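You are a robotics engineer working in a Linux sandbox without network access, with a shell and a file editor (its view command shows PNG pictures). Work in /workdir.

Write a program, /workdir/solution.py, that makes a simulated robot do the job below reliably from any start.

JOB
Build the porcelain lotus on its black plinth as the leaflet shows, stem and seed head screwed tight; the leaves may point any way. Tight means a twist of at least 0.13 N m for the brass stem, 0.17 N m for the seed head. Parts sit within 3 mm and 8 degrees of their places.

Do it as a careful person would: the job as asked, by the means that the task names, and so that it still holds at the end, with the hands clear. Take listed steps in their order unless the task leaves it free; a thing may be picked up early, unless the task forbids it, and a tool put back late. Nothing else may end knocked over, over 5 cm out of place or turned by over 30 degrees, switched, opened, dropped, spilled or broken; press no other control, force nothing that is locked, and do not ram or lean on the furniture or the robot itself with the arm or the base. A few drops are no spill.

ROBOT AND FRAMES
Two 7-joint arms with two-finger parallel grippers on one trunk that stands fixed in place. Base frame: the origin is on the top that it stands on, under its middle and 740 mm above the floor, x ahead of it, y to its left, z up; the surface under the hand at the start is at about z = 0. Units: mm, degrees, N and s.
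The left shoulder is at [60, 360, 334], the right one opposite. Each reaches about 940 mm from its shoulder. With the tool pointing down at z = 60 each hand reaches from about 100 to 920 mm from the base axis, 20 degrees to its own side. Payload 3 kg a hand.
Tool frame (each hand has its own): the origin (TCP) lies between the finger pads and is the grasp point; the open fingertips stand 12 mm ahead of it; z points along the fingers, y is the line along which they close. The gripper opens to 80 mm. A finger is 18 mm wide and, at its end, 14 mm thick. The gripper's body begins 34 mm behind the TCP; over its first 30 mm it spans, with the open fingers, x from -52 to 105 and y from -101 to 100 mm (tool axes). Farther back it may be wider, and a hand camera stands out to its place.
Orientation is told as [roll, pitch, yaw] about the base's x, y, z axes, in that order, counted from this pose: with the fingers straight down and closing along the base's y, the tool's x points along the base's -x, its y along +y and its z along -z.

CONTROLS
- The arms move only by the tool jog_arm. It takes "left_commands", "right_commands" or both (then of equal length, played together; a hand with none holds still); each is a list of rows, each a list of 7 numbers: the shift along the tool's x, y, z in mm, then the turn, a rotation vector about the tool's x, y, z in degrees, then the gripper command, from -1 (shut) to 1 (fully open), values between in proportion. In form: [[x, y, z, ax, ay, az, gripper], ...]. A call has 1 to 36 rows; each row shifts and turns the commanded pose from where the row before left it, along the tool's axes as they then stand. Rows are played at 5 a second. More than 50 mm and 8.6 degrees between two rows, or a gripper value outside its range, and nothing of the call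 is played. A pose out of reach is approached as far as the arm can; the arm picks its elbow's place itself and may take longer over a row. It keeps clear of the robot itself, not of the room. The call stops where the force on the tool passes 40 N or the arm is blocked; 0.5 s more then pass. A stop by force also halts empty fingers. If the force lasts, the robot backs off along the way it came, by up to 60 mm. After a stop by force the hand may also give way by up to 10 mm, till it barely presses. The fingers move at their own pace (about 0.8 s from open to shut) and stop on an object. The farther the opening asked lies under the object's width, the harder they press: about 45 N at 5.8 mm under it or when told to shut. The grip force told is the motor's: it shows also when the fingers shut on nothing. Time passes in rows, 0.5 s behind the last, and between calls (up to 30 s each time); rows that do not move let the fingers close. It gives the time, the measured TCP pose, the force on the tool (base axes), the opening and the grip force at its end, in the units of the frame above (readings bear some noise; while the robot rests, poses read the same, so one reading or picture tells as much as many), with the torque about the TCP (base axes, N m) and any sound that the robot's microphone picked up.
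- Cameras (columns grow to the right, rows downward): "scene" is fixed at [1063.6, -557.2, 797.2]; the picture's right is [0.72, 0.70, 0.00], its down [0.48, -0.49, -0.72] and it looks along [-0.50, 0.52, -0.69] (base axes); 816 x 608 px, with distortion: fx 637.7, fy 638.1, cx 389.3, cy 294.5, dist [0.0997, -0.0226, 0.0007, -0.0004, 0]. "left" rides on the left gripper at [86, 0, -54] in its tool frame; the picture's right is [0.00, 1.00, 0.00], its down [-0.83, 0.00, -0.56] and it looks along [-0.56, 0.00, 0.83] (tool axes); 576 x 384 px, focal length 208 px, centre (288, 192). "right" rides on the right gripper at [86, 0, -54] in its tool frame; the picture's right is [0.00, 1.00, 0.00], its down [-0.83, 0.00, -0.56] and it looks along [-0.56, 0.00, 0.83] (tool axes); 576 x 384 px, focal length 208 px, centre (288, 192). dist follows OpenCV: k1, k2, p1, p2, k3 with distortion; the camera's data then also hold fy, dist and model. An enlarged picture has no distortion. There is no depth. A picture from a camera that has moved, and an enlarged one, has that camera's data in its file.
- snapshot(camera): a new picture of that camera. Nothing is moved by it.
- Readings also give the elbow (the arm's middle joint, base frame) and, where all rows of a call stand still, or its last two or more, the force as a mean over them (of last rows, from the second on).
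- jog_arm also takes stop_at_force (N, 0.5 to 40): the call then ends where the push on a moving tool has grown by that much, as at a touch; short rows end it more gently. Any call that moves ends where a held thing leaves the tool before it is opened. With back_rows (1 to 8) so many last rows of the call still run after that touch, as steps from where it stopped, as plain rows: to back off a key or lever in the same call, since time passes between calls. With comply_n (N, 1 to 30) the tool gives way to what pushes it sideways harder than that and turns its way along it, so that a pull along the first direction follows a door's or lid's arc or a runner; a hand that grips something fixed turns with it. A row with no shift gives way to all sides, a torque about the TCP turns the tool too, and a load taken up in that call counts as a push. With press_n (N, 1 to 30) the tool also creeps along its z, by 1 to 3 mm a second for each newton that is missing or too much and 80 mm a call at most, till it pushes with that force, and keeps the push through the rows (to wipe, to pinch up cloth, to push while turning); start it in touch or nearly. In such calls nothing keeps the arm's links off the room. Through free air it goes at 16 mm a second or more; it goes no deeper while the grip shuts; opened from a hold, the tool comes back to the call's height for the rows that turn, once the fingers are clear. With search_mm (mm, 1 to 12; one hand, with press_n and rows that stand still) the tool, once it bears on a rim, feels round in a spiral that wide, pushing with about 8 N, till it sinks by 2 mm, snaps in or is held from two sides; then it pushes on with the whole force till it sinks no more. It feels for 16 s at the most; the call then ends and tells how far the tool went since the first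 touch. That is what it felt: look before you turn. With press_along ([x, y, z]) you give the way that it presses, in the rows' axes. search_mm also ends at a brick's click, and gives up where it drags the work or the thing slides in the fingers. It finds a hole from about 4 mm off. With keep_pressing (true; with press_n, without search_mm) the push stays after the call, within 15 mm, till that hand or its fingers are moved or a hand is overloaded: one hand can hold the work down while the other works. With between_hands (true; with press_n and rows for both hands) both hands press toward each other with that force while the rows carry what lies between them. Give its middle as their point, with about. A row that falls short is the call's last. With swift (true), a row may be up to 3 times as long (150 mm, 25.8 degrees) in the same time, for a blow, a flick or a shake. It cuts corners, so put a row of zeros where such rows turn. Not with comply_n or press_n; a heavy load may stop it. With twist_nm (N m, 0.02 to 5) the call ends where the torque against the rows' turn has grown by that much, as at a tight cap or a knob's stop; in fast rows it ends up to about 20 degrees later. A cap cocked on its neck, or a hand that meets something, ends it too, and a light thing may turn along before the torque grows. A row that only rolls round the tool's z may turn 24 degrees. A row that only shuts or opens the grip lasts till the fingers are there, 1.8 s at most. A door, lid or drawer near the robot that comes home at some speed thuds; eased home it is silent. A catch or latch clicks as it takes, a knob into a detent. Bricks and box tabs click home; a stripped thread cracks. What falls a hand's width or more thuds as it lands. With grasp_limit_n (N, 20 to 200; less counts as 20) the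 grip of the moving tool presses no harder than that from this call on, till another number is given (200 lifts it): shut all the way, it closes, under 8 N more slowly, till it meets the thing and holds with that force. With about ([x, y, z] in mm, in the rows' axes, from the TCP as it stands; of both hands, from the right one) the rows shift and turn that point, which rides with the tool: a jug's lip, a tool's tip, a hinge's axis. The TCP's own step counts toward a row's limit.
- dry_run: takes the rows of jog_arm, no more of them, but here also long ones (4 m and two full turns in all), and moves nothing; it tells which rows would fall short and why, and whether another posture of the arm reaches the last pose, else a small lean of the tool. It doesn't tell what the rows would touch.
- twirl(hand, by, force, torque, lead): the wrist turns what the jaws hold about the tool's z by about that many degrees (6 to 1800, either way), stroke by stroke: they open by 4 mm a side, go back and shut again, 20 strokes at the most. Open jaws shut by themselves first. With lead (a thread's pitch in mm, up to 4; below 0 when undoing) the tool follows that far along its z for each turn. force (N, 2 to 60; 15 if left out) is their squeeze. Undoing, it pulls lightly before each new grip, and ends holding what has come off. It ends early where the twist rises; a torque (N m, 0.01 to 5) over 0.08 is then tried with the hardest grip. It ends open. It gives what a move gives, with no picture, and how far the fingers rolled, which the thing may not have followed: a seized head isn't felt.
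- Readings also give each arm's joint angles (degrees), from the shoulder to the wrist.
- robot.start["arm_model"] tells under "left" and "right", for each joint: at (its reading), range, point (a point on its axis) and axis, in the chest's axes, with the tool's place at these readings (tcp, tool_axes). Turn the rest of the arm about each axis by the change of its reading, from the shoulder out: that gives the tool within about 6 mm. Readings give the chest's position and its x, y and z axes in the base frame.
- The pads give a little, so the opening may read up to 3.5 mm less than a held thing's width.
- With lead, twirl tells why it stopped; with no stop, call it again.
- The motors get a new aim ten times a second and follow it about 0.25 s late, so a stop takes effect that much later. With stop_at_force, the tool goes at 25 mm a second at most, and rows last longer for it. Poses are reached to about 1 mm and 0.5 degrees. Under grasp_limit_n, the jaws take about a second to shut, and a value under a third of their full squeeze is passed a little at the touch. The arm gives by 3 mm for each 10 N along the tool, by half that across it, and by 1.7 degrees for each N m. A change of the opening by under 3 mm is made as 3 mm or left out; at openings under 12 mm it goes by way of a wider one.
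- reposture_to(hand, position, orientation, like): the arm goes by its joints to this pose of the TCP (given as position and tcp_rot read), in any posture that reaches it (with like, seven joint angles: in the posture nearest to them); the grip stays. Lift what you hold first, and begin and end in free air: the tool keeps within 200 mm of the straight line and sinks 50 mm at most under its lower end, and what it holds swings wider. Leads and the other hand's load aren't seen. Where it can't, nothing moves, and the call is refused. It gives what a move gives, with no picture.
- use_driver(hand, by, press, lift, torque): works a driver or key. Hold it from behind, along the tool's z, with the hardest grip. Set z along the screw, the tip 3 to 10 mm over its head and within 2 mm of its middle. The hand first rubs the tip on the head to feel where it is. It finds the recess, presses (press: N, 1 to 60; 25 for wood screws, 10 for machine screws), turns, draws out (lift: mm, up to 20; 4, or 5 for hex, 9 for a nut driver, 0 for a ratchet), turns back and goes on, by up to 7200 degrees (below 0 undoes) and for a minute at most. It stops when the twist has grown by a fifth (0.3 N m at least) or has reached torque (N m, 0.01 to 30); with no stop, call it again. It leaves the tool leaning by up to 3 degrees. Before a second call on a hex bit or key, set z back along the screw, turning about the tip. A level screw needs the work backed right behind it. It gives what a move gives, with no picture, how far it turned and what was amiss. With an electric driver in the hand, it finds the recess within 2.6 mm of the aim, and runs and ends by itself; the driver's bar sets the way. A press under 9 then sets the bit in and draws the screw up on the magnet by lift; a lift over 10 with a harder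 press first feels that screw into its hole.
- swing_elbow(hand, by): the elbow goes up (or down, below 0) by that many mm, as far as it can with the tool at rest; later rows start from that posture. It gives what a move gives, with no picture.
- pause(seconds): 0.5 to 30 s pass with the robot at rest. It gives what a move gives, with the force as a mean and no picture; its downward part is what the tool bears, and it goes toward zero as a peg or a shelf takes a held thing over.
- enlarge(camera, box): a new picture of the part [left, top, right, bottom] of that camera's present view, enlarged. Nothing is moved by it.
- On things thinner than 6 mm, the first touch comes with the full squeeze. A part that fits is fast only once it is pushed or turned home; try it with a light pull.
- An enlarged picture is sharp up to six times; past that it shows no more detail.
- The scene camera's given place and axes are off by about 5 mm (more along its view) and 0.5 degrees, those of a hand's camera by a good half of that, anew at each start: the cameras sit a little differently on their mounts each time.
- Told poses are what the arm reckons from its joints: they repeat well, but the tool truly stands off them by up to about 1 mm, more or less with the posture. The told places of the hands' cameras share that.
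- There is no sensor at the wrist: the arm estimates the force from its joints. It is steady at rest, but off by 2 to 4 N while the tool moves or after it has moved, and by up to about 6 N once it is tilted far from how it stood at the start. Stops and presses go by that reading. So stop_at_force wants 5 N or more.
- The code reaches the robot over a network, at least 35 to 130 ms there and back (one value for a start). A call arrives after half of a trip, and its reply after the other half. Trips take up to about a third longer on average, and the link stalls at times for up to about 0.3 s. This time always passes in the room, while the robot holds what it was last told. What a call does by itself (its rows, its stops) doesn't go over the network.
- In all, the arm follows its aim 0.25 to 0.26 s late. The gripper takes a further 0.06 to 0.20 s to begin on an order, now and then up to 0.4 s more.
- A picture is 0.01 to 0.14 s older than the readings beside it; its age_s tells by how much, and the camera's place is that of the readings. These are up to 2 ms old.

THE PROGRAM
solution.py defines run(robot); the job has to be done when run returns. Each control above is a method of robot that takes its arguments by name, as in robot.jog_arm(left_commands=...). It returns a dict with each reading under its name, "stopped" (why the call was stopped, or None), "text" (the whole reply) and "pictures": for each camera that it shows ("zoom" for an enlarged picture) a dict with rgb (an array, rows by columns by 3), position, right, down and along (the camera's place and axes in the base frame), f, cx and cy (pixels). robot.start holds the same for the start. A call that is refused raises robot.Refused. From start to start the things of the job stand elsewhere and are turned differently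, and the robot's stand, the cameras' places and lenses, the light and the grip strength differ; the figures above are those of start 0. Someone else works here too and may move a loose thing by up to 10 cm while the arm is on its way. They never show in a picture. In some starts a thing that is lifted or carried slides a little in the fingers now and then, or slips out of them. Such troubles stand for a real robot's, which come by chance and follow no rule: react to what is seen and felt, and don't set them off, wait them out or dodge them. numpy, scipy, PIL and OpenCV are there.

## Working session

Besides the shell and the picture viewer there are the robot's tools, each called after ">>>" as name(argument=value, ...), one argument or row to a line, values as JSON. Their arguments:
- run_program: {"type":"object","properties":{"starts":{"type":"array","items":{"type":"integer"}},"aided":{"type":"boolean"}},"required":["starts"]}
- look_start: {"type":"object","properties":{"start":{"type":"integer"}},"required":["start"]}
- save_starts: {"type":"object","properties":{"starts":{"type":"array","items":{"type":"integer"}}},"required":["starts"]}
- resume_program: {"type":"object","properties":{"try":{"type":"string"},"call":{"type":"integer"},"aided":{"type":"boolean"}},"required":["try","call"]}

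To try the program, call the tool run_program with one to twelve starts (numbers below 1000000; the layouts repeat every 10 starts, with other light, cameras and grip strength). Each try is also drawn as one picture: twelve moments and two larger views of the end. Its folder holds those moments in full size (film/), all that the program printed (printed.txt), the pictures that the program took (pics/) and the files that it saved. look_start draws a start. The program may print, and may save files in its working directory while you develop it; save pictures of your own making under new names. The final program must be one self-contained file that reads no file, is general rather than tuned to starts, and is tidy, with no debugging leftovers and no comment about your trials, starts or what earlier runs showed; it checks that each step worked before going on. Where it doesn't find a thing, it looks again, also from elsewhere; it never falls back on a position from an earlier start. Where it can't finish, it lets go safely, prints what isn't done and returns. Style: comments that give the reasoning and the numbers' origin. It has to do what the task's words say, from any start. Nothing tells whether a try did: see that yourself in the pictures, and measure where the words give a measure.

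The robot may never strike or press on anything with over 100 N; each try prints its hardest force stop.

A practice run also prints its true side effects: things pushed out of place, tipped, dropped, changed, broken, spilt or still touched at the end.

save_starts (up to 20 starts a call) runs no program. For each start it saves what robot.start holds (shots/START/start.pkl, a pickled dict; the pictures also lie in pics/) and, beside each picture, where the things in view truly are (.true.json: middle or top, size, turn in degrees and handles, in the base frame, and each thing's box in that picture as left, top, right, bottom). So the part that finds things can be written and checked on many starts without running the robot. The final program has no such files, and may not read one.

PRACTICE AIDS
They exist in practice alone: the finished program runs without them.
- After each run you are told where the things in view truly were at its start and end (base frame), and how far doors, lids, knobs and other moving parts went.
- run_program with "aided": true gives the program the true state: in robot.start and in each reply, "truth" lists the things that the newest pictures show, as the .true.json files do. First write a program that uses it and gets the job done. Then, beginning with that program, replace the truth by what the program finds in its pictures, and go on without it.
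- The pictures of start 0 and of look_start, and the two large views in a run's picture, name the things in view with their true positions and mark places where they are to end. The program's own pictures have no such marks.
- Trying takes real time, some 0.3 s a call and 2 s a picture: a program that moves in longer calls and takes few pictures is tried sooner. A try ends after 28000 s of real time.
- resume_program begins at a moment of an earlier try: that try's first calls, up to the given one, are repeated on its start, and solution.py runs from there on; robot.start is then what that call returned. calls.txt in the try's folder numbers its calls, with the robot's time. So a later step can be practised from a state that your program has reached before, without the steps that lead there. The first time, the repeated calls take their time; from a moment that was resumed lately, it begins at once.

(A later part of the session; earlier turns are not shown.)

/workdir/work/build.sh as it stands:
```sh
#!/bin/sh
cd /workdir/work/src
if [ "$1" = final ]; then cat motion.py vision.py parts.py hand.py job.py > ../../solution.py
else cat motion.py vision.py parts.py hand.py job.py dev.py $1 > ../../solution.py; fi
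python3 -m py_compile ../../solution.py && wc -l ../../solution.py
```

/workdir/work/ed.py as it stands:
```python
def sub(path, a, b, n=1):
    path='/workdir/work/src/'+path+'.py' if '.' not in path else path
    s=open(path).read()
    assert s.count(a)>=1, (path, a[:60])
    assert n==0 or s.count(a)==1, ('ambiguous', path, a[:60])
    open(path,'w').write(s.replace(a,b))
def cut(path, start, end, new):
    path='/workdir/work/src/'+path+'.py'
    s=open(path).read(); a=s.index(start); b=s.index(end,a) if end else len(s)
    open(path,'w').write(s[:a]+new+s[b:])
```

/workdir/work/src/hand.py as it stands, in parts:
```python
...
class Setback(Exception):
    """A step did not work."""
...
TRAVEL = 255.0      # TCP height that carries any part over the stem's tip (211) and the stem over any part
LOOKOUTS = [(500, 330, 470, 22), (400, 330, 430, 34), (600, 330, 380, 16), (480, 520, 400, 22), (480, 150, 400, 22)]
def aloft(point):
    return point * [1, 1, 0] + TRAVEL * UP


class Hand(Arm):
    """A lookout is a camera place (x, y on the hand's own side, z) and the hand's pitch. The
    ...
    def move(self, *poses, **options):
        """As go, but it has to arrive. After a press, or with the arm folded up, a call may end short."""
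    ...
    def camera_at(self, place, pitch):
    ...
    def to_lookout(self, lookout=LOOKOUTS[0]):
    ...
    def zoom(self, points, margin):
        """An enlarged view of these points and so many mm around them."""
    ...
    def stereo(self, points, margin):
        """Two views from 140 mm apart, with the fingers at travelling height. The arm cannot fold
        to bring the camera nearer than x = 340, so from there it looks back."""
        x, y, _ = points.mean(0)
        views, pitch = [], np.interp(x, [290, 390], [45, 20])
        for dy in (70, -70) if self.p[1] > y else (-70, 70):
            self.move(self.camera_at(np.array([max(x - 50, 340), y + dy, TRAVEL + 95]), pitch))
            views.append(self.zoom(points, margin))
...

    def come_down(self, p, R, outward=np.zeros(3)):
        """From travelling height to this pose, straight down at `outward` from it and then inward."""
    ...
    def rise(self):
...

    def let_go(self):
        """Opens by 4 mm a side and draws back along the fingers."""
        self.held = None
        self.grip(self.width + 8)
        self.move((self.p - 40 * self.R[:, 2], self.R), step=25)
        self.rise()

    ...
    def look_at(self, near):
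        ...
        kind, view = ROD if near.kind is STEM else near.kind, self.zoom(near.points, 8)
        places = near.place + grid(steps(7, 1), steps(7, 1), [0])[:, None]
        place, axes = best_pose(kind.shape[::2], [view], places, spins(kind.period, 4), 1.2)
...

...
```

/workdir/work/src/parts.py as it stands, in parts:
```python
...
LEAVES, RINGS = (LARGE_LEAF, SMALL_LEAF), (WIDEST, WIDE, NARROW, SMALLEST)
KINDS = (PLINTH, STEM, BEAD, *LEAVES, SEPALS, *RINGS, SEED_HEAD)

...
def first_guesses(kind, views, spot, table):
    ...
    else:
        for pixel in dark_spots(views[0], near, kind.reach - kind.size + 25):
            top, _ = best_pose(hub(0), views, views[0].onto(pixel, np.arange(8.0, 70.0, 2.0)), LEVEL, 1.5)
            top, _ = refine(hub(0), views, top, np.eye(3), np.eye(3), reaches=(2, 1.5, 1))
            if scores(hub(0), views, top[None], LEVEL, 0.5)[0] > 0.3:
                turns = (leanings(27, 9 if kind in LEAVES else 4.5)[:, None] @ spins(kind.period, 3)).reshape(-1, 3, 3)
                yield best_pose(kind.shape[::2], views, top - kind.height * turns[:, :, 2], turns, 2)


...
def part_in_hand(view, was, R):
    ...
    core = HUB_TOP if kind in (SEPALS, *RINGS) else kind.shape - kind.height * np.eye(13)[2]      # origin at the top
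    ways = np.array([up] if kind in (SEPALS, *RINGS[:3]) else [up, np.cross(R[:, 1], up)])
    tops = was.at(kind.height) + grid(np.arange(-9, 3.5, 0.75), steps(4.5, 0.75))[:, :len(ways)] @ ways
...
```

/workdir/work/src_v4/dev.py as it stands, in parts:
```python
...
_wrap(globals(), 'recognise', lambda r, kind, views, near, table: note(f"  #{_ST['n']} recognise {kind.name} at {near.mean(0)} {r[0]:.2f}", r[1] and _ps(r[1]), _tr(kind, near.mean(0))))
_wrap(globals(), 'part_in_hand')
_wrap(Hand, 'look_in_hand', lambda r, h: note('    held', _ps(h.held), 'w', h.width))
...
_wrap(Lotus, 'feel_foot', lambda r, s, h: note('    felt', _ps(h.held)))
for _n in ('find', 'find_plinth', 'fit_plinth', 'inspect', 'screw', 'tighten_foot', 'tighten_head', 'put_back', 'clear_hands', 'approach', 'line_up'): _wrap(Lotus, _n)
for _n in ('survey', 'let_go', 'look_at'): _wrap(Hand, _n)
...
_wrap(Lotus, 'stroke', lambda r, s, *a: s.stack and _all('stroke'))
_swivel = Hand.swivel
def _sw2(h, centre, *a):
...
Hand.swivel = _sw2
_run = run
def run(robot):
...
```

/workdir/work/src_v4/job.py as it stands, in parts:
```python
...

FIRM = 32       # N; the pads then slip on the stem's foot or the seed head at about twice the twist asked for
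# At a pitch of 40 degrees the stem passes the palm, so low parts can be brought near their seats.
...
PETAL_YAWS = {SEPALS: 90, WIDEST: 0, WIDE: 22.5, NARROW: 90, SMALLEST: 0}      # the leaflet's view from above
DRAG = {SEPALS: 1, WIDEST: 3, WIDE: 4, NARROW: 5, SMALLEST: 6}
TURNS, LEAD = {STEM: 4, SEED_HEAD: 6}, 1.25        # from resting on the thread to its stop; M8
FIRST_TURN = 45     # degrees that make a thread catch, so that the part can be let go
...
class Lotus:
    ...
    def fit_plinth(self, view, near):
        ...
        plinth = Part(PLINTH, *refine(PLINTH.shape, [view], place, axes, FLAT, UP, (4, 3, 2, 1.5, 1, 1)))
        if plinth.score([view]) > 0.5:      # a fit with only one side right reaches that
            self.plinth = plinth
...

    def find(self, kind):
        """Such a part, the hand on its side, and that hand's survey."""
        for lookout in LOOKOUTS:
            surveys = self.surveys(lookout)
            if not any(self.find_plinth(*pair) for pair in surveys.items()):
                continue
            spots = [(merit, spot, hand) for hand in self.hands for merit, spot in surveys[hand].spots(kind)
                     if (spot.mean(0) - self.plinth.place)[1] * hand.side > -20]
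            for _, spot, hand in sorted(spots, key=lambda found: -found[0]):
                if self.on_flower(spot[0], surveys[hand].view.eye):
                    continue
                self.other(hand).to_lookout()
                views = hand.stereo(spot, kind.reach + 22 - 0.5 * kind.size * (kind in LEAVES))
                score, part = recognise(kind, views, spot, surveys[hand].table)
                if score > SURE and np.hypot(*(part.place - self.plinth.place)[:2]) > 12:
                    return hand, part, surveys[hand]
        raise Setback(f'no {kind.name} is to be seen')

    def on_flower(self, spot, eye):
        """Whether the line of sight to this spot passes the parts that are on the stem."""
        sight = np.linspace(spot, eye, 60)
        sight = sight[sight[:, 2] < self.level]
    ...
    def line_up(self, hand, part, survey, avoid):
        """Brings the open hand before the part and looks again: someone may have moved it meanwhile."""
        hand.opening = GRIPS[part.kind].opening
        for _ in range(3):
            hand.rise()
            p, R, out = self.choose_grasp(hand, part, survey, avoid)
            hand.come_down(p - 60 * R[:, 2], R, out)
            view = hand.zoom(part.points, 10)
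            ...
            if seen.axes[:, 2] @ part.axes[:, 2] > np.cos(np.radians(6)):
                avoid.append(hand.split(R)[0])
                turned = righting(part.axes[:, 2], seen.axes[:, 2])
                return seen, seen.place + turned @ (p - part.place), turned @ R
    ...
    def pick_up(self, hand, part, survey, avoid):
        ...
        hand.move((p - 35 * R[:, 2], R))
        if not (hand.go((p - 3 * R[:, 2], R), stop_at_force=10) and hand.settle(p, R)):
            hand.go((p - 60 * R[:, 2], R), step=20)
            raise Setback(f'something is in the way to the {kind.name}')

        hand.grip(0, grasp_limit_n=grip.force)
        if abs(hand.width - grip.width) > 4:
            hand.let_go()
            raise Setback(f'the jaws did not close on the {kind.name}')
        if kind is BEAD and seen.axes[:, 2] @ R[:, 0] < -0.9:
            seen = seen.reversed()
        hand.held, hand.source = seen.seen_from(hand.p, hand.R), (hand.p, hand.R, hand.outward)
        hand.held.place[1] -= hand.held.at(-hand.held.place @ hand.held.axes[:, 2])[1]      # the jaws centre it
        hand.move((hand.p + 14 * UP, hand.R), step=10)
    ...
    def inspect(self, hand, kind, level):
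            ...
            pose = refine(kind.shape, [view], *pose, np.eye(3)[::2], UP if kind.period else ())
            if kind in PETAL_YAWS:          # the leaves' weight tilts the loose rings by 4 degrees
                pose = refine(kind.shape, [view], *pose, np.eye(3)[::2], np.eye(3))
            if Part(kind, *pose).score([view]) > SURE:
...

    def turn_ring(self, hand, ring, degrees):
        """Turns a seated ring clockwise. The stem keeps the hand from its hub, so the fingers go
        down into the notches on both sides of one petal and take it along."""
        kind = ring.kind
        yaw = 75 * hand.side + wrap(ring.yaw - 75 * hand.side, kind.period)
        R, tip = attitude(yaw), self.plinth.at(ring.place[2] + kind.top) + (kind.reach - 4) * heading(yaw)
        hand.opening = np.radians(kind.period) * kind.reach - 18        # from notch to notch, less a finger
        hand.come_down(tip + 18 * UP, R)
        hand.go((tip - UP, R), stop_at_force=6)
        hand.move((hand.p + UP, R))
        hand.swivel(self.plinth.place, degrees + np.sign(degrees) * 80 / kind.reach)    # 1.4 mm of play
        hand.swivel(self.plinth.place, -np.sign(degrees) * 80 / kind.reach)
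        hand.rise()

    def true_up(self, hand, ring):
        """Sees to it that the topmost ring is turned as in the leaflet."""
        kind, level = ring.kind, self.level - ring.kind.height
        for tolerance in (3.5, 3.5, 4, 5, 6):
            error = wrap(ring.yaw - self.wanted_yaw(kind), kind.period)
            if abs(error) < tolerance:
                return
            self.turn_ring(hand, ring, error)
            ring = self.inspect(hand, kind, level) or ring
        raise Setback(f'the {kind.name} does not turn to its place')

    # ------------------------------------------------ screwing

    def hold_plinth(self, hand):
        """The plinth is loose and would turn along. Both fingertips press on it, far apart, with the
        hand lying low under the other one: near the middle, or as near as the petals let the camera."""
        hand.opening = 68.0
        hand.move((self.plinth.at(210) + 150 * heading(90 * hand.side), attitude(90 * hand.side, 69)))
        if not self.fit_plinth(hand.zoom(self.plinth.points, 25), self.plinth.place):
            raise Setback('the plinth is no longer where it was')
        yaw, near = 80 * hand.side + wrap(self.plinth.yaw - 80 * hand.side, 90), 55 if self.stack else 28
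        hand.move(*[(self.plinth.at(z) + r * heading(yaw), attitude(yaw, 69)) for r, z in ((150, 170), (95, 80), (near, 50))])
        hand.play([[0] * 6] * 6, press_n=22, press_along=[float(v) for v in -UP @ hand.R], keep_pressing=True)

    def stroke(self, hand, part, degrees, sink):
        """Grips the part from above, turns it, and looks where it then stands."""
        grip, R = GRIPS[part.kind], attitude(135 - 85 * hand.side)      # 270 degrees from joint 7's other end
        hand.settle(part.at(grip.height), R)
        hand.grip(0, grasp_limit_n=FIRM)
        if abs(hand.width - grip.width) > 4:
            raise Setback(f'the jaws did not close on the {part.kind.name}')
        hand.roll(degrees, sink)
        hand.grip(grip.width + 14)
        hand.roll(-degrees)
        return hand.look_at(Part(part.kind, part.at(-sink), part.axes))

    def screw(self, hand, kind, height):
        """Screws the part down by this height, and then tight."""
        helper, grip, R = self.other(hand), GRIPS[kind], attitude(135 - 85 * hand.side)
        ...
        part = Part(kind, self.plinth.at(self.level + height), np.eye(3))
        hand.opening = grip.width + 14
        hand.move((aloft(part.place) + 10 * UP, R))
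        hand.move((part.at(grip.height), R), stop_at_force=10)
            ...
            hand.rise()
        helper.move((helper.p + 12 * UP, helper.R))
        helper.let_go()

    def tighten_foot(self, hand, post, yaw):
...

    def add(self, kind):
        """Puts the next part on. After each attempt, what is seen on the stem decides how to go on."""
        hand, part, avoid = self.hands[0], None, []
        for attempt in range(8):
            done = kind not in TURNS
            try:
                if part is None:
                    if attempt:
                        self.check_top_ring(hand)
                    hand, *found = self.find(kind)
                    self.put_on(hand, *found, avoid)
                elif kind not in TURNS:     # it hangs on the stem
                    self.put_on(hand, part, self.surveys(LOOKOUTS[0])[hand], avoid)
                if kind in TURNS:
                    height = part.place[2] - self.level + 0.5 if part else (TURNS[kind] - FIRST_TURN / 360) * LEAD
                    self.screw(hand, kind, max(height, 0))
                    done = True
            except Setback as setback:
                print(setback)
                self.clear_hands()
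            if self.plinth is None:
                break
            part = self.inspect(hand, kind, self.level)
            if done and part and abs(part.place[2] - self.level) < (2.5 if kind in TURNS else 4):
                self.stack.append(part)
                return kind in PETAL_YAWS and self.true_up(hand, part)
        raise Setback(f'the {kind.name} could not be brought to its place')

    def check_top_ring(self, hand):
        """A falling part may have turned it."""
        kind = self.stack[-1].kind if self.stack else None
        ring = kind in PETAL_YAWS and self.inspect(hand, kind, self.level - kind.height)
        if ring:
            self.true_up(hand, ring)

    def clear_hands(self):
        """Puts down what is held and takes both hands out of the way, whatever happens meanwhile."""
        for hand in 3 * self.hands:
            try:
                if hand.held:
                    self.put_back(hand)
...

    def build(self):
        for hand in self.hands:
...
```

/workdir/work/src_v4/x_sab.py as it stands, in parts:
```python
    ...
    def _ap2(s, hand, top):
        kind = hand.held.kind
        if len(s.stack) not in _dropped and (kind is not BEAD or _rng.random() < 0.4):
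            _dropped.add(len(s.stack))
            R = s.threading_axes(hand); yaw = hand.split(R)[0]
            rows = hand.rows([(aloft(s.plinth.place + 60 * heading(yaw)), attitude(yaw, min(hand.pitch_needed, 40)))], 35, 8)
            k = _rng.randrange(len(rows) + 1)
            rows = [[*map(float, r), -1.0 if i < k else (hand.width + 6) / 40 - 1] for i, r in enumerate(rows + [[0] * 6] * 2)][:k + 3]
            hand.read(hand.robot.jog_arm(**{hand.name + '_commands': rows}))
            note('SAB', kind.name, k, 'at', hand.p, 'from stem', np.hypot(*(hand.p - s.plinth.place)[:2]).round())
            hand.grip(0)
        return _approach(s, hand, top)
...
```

```bash
cd /workdir/work; cat > e5.py <<'E'
from ed import *
# ---- parts
sub('parts','''        for pixel in dark_spots(views[0], near, kind.reach - kind.size + 25):
            top, _ = best_pose(hub(0), views, views[0].onto(pixel, np.arange(8.0, 70.0, 2.0)), LEVEL, 1.5)
            top, _ = refine(hub(0), views, top, np.eye(3), np.eye(3), reaches=(2, 1.5, 1))
            if scores(hub(0), views, top[None], LEVEL, 0.5)[0] > 0.3:
                turns = (leanings(27, 9 if kind in LEAVES else 4.5)[:, None] @ spins(kind.period, 3)).reshape(-1, 3, 3)
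''','''        for pixel in dark_spots(views[0], near, kind.reach - kind.size + 25 + np.ptp(spot[:, 1]) / 2):
            tops = views[0].onto(pixel, near[2] + np.arange(-12.0, 50.0, 2.0))
            top, axes = best_pose(hub(0), views, tops[:, None], leanings(45, 15), 1.5)
            top, axes = refine(hub(0), views, top, axes, np.eye(3), axes.T[:2], (2, 1.5, 1))
            if scores(hub(0), views, top[None], axes[None], 0.5)[0] > 0.3:
                leans = leanings(27, 9 if kind in LEAVES else 4.5) @ axes
                turns = (leans[:, None] @ spins(kind.period, 3)).reshape(-1, 3, 3)
''')
# ---- hand
sub('hand','''    return point * [1, 1, 0] + TRAVEL * UP''','''    return point + max(TRAVEL - point[2], 0) * UP''')
sub('hand','''        x, y, _ = points.mean(0)
''','''        x, y, z = points.mean(0)
''')
sub('hand','''y + dy, TRAVEL + 95]), pitch))''','''y + dy, max(TRAVEL + 95, z + 210)]), pitch))''')
sub('hand','''    def let_go(self):
        """Opens by 4 mm a side and draws back along the fingers."""
        self.held = None
        self.grip(self.width + 8)
''','''    def let_go(self, gap=8):
        """Opens by this much and draws back along the fingers."""
        self.held = None
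        self.grip(self.width + gap)
''')
sub('hand','''grid(steps(7, 1), steps(7, 1), [0])[:, None]''','''grid(steps(9, 1), steps(9, 1), [0])[:, None]''')
# ---- job
sub('job','''DRAG = {SEPALS: 1, WIDEST: 3, WIDE: 4, NARROW: 5, SMALLEST: 6}
''','''DRAG = {SEPALS: 1, WIDEST: 2, WIDE: 3, NARROW: 4, SMALLEST: 5}      # degrees that the seed head takes them along
''')
sub('job','''        if plinth.score([view]) > 0.5:      # a fit with only one side right reaches that''','''        if plinth.score([view]) > 0.42:     # with one side right it scores 0.35, with two hidden 0.45''')
cut('job','''    def find(self, kind):''','''    def on_flower(''','''    def find(self, kind):
        """Such a part, the hand on its side, and that hand's survey."""
        for lookout in LOOKOUTS:
            surveys = self.surveys(lookout)
            if lookout is LOOKOUTS[0] or self.plinth is None:
                any(self.find_plinth(*pair) for pair in surveys.items())
            if self.plinth is None:
                continue
            spots = [(merit, spot, hand) for hand in self.hands for merit, spot in surveys[hand].spots(kind)
                     if (spot.mean(0) - self.plinth.place)[1] * hand.side > -20 and not self.on_flower(spot[0], surveys[hand].view.eye)]
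            if kind in PETAL_YAWS:          # having slipped out, it may lie on the flower
                spots.append((0, self.plinth.at(self.level + 22) + [[0, -45, 0], [0, 45, 0]], self.hands[LOOKOUTS.index(lookout) % 2]))
            for _, spot, hand in sorted(spots, key=lambda found: -found[0]):
                self.other(hand).to_lookout()
                views = hand.stereo(spot, kind.reach + 22 - 0.5 * kind.size * (kind in LEAVES))
                score, part = recognise(kind, views, spot, surveys[hand].table)
                if score > SURE and (np.hypot(*(part.place - self.plinth.place)[:2]) > 12 or part.place[2] > self.level):
                    return hand, part, surveys[hand]
        raise Setback(f'no {kind.name} is to be seen')

''')
sub('job','''        hand.opening = GRIPS[part.kind].opening
        for _ in range(3):
            hand.rise()
            p, R, out = self.choose_grasp(hand, part, survey, avoid)
''','''        hand.opening, tried = GRIPS[part.kind].opening, list(avoid)
        for _ in range(3):
            hand.rise()
            p, R, out = self.choose_grasp(hand, part, survey, tried)
            avoid.append(hand.split(R)[0])
''')
sub('job','''                avoid.append(hand.split(R)[0])
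                turned =''','''                turned =''')
sub('job','''        hand.grip(0, grasp_limit_n=grip.force)
        if abs(hand.width - grip.width) > 4:
            hand.let_go()
''','''        hand.grip(0, grasp_limit_n=grip.force)
        if kind in BOWLS:       # nearly shut, the fingers reach deeper into it and get more of the hub
            hand.grip(hand.width + 3.5)
            hand.go((hand.p + (grip.height - 17) * R[:, 2], R), stop_at_force=6)
            hand.grip(0)
        if abs(hand.width - grip.width) > 4:
            hand.let_go()
''')
sub('parts','''KINDS = (PLINTH''','''BOWLS = RINGS[:3]       # wide enough for the fingers to reach the hub
KINDS = (PLINTH''')
sub('parts','''kind in (SEPALS, *RINGS[:3])''','''kind in (SEPALS, *BOWLS)''')
sub('job','''        hand.let_go()

    def side_view(''','''        hand.let_go(5 if kind in BOWLS else 8)

    def side_view(''')
sub('job','''            if kind in PETAL_YAWS:          # the leaves' weight tilts the loose rings by 4 degrees
''','''            if kind in PETAL_YAWS:          # the leaves' weight tilts the loose rings by 4 degrees
''')
cut('job','''    def turn_ring(''','''    # ------------------------------------------------ screwing''','''    def turn_ring(self, hand, ring, degrees):
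        """Turns a seated ring clockwise. The smallest is taken by two tips. The stem keeps the hand
        from the others' hubs, so the fingers go down on both sides of one petal and take it along."""
        kind, grip = ring.kind, GRIPS[ring.kind]
        yaw = 75 * hand.side + wrap(ring.yaw - 75 * hand.side, kind.period)
        if kind is SMALLEST:
            hand.opening = grip.opening
            hand.come_down(ring.at(grip.height + 25), attitude(yaw - 90 * hand.side))
            hand.move((ring.at(grip.height), hand.R), stop_at_force=8)
            hand.grip(0, grasp_limit_n=grip.force)
            hand.roll(degrees)
            hand.let_go()
            return
        R = attitude(yaw, 22 * (kind is SEPALS))        # so low down, the camera has to lean away from the stem
        tip, play = ring.at(kind.top) + (kind.reach - 4) * heading(yaw), np.sign(degrees) * 80 / kind.reach     # 1.4 mm
        hand.opening = np.radians(kind.period) * kind.reach - 18        # from notch to notch, less a finger
        hand.come_down(tip + 18 * UP, R)
        hand.go((tip - UP, R), stop_at_force=6)
        hand.move((hand.p + UP, R))
        hand.swivel(ring.place, degrees + play)
        hand.swivel(ring.place, -play)
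        hand.rise()

    def true_up(self, hand):
        """Sees to it that the topmost ring is turned as in the leaflet, which shows best from above."""
        kind = self.stack[-1].kind
        for _ in range(4):
            near = self.plinth.at(self.level - kind.height)
            hand.opening = 80.0
            hand.move(hand.camera_at(self.plinth.at(TRAVEL + 125), 34))
            view = hand.zoom(near + kind.top * UP, kind.reach + 10)
            places = near + grid(steps(6, 1.5), steps(6, 1.5), [0])[:, None]
            pose = best_pose(kind.shape, [view], places, spins(kind.period, 3), 1.2)
            ring = Part(kind, *refine(kind.shape, [view], *pose, FLAT, UP))
            error = wrap(ring.yaw - self.wanted_yaw(kind), kind.period)
            if abs(error) < 4 or ring.score([view]) < SURE:
                return
            self.turn_ring(hand, ring, error)
        print(f'The {kind.name} may be left turned by {error:.0f} degrees')

''')
cut('job','''    def hold_plinth(''','''    def stroke(''','''    def hold_plinth(self, hand):
        """The plinth is loose and would turn along. Both fingertips press on it, far apart, with the
        hand lying low under the other one: near the middle, or as near as the petals let the camera."""
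        hand.opening, known = 68.0, self.plinth.place
        hand.move((self.plinth.at(210) + 150 * heading(90 * hand.side), attitude(90 * hand.side, 69)))
        if not self.fit_plinth(hand.zoom(self.plinth.points, 25), known):
            raise Setback('the plinth is no longer where it was')
        if np.linalg.norm(self.plinth.place - known) < 9:       # within what this view can tell
            self.plinth.place = known
        yaw, near = 80 * hand.side + wrap(self.plinth.yaw - 80 * hand.side, 90), 55 if self.stack else 28
        hand.move(*[(self.plinth.at(z) + r * heading(yaw), attitude(yaw, 69)) for r, z in ((150, 170), (95, 80), (near, 52))])
        hand.outward = 58 * heading(yaw) + 90 * UP      # back the same way, clear of the leaves
        hand.go((hand.p - 18 * UP, hand.R), stop_at_force=8)
        self.keep_pressing(hand, hand.reply)

    def keep_pressing(self, hand, reply):
        """Takes up the push on the plinth unless this reply shows it: an overload ends it."""
        for _ in range(4):
            if reply[hand.name + '_force'][2] > 0.7 * PUSH:
                return
            hand.play([[0] * 6] * 6, press_n=PUSH, press_along=[float(v) for v in -UP @ hand.R], keep_pressing=True)
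            reply = hand.reply
        raise Setback('the plinth cannot be held')

''')
sub('job','''FIRM = 32 ''','''PUSH = 22       # N on the plinth, which then bears more twist than the pads can give
FIRM = 32 ''')
sub('job','''        hand.settle(part.at(grip.height), R)
        hand.grip(0, grasp_limit_n=FIRM)
''','''        hand.settle(part.at(grip.height), R)
        self.keep_pressing(self.other(hand), hand.reply)
        hand.grip(0, grasp_limit_n=FIRM)
''')
sub('job','''            hand.settle(p, R)
            hand.grip(0, grasp_limit_n=FIRM)
''','''            hand.settle(p, R)
            self.keep_pressing(self.other(hand), hand.reply)
            hand.grip(0, grasp_limit_n=FIRM)
''')
sub('job','''        hand.opening = grip.width + 14
        hand.move((aloft(part.place)''','''        hand.opening = grip.width + 30
        hand.move((aloft(part.place)''')
sub('job','''        helper.move((helper.p + 12 * UP, helper.R))
        helper.let_go()
''','''        self.release_plinth(helper)

    def release_plinth(self, hand):
        hand.move((hand.p + 12 * UP, hand.R))
        hand.let_go()
''')
cut('job','''    def add(self, kind):''','''    def build(''','''    def add(self, kind):
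        """Puts the next part on. After each attempt, what is seen on the stem decides how to go on."""
        hand, part, avoid = self.hands[0], None, []
        for _ in range(8):
            done = kind not in TURNS
            try:
                if part is None:
                    hand, loose, survey = self.find(kind)
                    if self.stack and self.stack[-1].kind in PETAL_YAWS and loose.place[2] < self.level - 40:
                        self.true_up(hand)      # only now, as a part that slips out may turn it
                    self.put_on(hand, loose, survey, avoid)
                elif kind not in TURNS:     # it hangs on the stem
                    self.put_on(hand, part, self.surveys(LOOKOUTS[0])[hand], avoid)
                if kind in TURNS:
                    height = part.place[2] - self.level + 0.5 if part else (TURNS[kind] - FIRST_TURN / 360) * LEAD
                    self.screw(hand, kind, max(height, 0))
                    done = True
            except Setback as setback:
                print(setback)
                self.clear_hands()
            if self.plinth is None:
                break
            part = self.inspect(hand, kind, self.level)
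            if done and part and abs(part.place[2] - self.level) < (2.5 if kind in TURNS else 4):
                self.stack.append(part)
                return
        raise Setback(f'the {kind.name} could not be brought to its place')

    def clear_hands(self):
        """Puts down what is held and takes both hands out of the way, whatever happens meanwhile."""
        for hand in 3 * self.hands:
            try:
                if hand.held:
                    self.put_back(hand)
                elif hand.reply[hand.name + '_force'][2] > 0.5 * PUSH:
                    self.release_plinth(hand)
                if hand.p[2] < TRAVEL - 5:
                    hand.let_go()
                hand.to_lookout()
            except Setback as setback:
                print(setback)

''')
# ---- dev
sub('dev',"'clear_hands', 'approach', 'line_up')","'clear_hands', 'approach', 'line_up', 'true_up')")
sub('dev',"_wrap(globals(), 'part_in_hand')","_wrap(globals(), 'part_in_hand', lambda r, *a: note(f\"  #{_ST['n']} look_in_hand {r[0]:.2f}\", _ps(r[1]), _tr(r[1].kind, r[1].place)))\n_wrap(globals(), 'stem_in_hand')")
cut('dev','_swivel = Hand.swivel','_run = run','')
E
python3 e5.py; sed -i 's/            if abs(error) < 4 or ring.score(\[view\]) < SURE:/            if ring.score([view]) < SURE or abs(error) < 4:/' src/job.py; ./build.sh x_sab.py; cat t_find.py | head -40
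```

```text
1522 ../../solution.py
from lib import *
import time
use('motion','vision','parts')
cal=pickle.load(open('cal.pkl','rb'))
NAMES={'plinth':PLINTH,'brass':STEM,'bead':BEAD,'large':LARGE_LEAF,'small lotus':SMALL_LEAF,'sepal':SEPALS,'widest':WIDEST,'wide p':WIDE,'narrow':NARROW,'smallest':SMALLEST,'seed':SEED_HEAD}
OFF={LARGE_LEAF:46.5,SMALL_LEAF:35.5,NARROW:2,SEPALS:3.1}
def kind_of(n): return next((k for s,k in NAMES.items() if s in n),None)
a=np.column_stack([[0,1,0],[-.8271,0,-.5621],[-.5621,0,.8271]])
from collections import defaultdict
E=defaultdict(list); TM=defaultdict(list); ims=[]; CE=[]; WR=defaultdict(list)
for s in range(20,30):
    L=load(14,s); M={}; TB={}; SV={}
    for h in('left','right'):
        e=next(e for e in L if e['hand']==h and e['tag']=='fingers'); c=e['pic']; R=np.column_stack([c['right'],c['down'],c['along']])@a.T
        t=time.time(); M[h],sc=mount_error(c,c['position']-R@[86.3,0,-54.5],R,80); TM['cal'].append(time.time()-t); CE.append(np.r_[M[h]-cal[s,h][:6],sc])
        e=next(e for e in L if e['hand']==h and e['tag']=='survey'); v=View(e['pic'],M[h]); TB[h]=table_colour(v); t=time.time(); SV[h]=Survey(v); 0 and print(s,h,'leaflet',None if SV[h].leaflet is None else (SV[h].leaflet[:,0].max().round(),SV[h].leaflet[:,1].min().round(),SV[h].leaflet[:,1].max().round()),end=';'); TM['survey'].append(time.time()-t)
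        for k in KINDS:
            if k is not PLINTH and (k in (STEM,BEAD,*LEAVES,SEPALS))!=(h=='right'): continue
            T=[np.array(t['centre'])+(17.8*heading(t['yaw']) if k in LEAVES else 0) for t in e['truth'] if kind_of(t['name']) is k]; t=time.time(); sp=SV[h].spots(k); TM['spots'].append(time.time()-t)
            d=[int(min([np.hypot(*(p[0]-q)[:2]) for q in T],default=999)) for _,p in sp]
            if sum(x<22 for x in d[:len(T)])<len(T): print('spots',s,h,k.name,len(T),d)
            E['extra '+k.name].append(len(sp)-len(T))
    for i,e in enumerate(L):
        if not e['tag'].startswith('A '): continue
        h=e['hand']; k=kind_of(e['tag']); V=[View(x['pic'],M[h]) for x in L[i:i+2]]; c=(V[0].eye+V[1].eye)/2+[50,0,0]
        t=min([t for t in L[i-1]['truth'] if kind_of(t['name']) is k],key=lambda t:np.hypot(*(t['centre']-c)[:2]))
        near=np.array([*t['centre'][:2],20])+[4,-5,0]+(17.8*heading(t['yaw']) if k in LEAVES else 0); t0=time.time(); sc,P=recognise(k,V,np.array([near,near+180*UP] if k is STEM else [near]),TB[h]); TM[k.name].append(time.time()-t0)
        if P is None: print('MISS',s,k.name); continue
        err=np.r_[P.at(k.top/2)+heading(t['yaw'])*OFF.get(k,0)-t['centre'],wrap(P.yaw-t['yaw'],k.period) if k.period else 0,P.tilt-t['tilt'],sc]; E[k.name].append(err)
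        if abs(err[:3]).max()>2.5 or abs(err[3:5]).max()>3.5 or t['tilt']>80: print(s,k.name,t['tilt'],err.round(2)); ims+=[draw(globals(),v,k.shape,P.place,P.axes,crop=2.4) for v in V]
        for k2 in KINDS:
            if k2 not in (k,PLINTH) and s%3==0:
                n2=P.at(10) if k2 is BEAD else near
                WR[k2.name].append((round(recognise(k2,V,np.array([n2,n2+180*UP] if k2 is STEM else [n2]),TB[h])[0],2),k.name))
print('cal',np.mean(CE,0).round(2),np.std(CE,0).round(2),np.min(CE,0)[-1])
for n,v in E.items():
    if n.startswith('extra'): print(n,max(v),end='; ')
print()
for n,v in E.items():
    if not n.startswith('extra'): v=np.array(v); print(f'{n:14s}',len(v),'mean',v.mean(0).round(2),'max',abs(v).max(0)[:5].round(1),'min sc',v[:,5].min().round(2),'wrong',[(float(a),b) for a,b in sorted(WR[n])[-1:]])
```

```bash
cd /workdir/work; time python3 t_find.py 2>&1 | cut -c1-200
```

```text
spots 20 right bead 3 [4, 3, 66, 83, 102]
spots 21 right small leaf 1 [91, 4, 105, 119]
spots 22 right small leaf 1 [91, 2, 105, 119]
23 bead 90 [ 0.11 -2.95 -0.    0.    0.    0.47]
spots 25 right bead 3 [2, 1, 67, 2, 84]
27 bead 90 [-0.49 -0.15 -0.    0.    0.    0.46]
spots 28 left seed head 1 []
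spots 28 right bead 3 [2, 2, 78, 82, 8]
28 bead 90 [ 0.64  0.14 -0.    0.    0.    0.46]
spots 29 right bead 3 [1, 3, 81, 77, 137]
cal [ 0.06 -0.06  0.03 -0.04 -0.02  0.01  0.9 ] [0.3  0.16 0.07 0.1  0.13 0.07 0.01] 0.8819894692290217
extra plinth 1; extra widest ring 2; extra wide ring 0; extra narrow ring 1; extra smallest ring 0; extra seed head 0; extra stem 4; extra bead 2; extra large leaf 2; extra small leaf 4; extra sepal r
stem           10 mean [ 0.03 -0.4  -0.5   0.    0.    0.64] max [1.3 1.8 0.5 0.  0. ] min sc 0.6 wrong [(0.25, 'widest ring')]
bead           30 mean [ 0.22 -0.22 -0.    0.    0.    0.71] max [1.3 3.  0.  0.  0. ] min sc 0.46 wrong [(0.79, 'stem')]
large leaf     10 mean [ 0.11 -0.01 -0.   -0.4   0.    0.77] max [1.6 1.1 0.  0.6 0. ] min sc 0.74 wrong [(0.0, 'widest ring')]
small leaf     10 mean [ 0.14 -0.14 -0.   -0.42  0.    0.76] max [1.8 1.3 0.  0.5 0. ] min sc 0.75 wrong [(0.53, 'large leaf')]
sepal ring     10 mean [-0.16 -0.53 -0.    0.01  0.    0.78] max [1.8 1.7 0.  0.5 0. ] min sc 0.75 wrong [(0.0, 'widest ring')]
widest ring    10 mean [ 0.44 -0.08 -0.27 -0.27 -0.11  0.85] max [1.2 1.1 0.7 1.4 1.1] min sc 0.81 wrong [(0.0, 'wide ring')]
wide ring      10 mean [ 0.61  0.09 -0.5  -0.04  0.    0.87] max [1.6 1.4 0.5 0.6 0. ] min sc 0.81 wrong [(0.0, 'widest ring')]
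narrow ring    10 mean [ 0.55 -0.04  0.05 -0.06 -0.02  0.82] max [1.9 1.4 0.5 0.4 0.2] min sc 0.79 wrong [(0.0, 'widest ring')]
smallest ring  10 mean [ 0.55 -0.1  -0.   -0.22  0.    0.81] max [1.6 1.6 0.  0.8 0. ] min sc 0.78 wrong [(0.0, 'widest ring')]
seed head      10 mean [ 0.54 -0.13  0.   -0.05  0.    0.76] max [1.7 1.4 0.  0.5 0. ] min sc 0.67 wrong [(0.0, 'widest ring')]
{'cal': 0.26, 'survey': 0.03, 'spots': 1.74, 'stem': 0.24, 'bead': 0.27, 'large leaf': 0.53, 'small leaf': 0.56, 'sepal ring': 0.55, 'widest ring': 0.37, 'wide ring': 0.56, 'narrow ring': 0.45, 'small
real	2m4.264s
user	2m2.393s
sys	0m2.388s
```

```bash
cd /workdir/work; cat > e6.py <<'E'
from ed import *
sub('x_sab',"""        if len(s.stack) not in _dropped and (kind is not BEAD or _rng.random() < 0.4):
            _dropped.add(len(s.stack))
""","""        odds = {BEAD: 0.25, STEM: _START % 100 < 3, LARGE_LEAF: 0.5, SMALL_LEAF: 0.5}.get(kind, 1)
        first = len(s.stack) not in _dropped; _dropped.add(len(s.stack))
        if first and _rng.random() < odds:
""")
sub('x_sab',"""            rows = hand.rows([(aloft(s.plinth.place + 60 * heading(yaw)), attitude(yaw, min(hand.pitch_needed, 40)))], 35, 8)
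            k = _rng.randrange(len(rows) + 1)
""","""            rows = hand.rows([(aloft(s.plinth.place + 60 * heading(yaw)), attitude(yaw, min(hand.pitch_needed, 40)))], 35, 8)
            k = _rng.randrange(len(rows) + 1)
            if _rng.random() < 0.2 and kind in PETAL_YAWS:
                hand.move((aloft(s.plinth.place + 60 * heading(yaw)), attitude(yaw, min(hand.pitch_needed, 40))), step=35)
                rows = hand.rows([(s.plinth.at(top + 12) - R @ hand.held.place, R)], 12, 8); k = _rng.randrange(1, len(rows) + 1)
""")
E
python3 e6.py; ./build.sh x_sab.py
```

```text
1526 ../../solution.py
```

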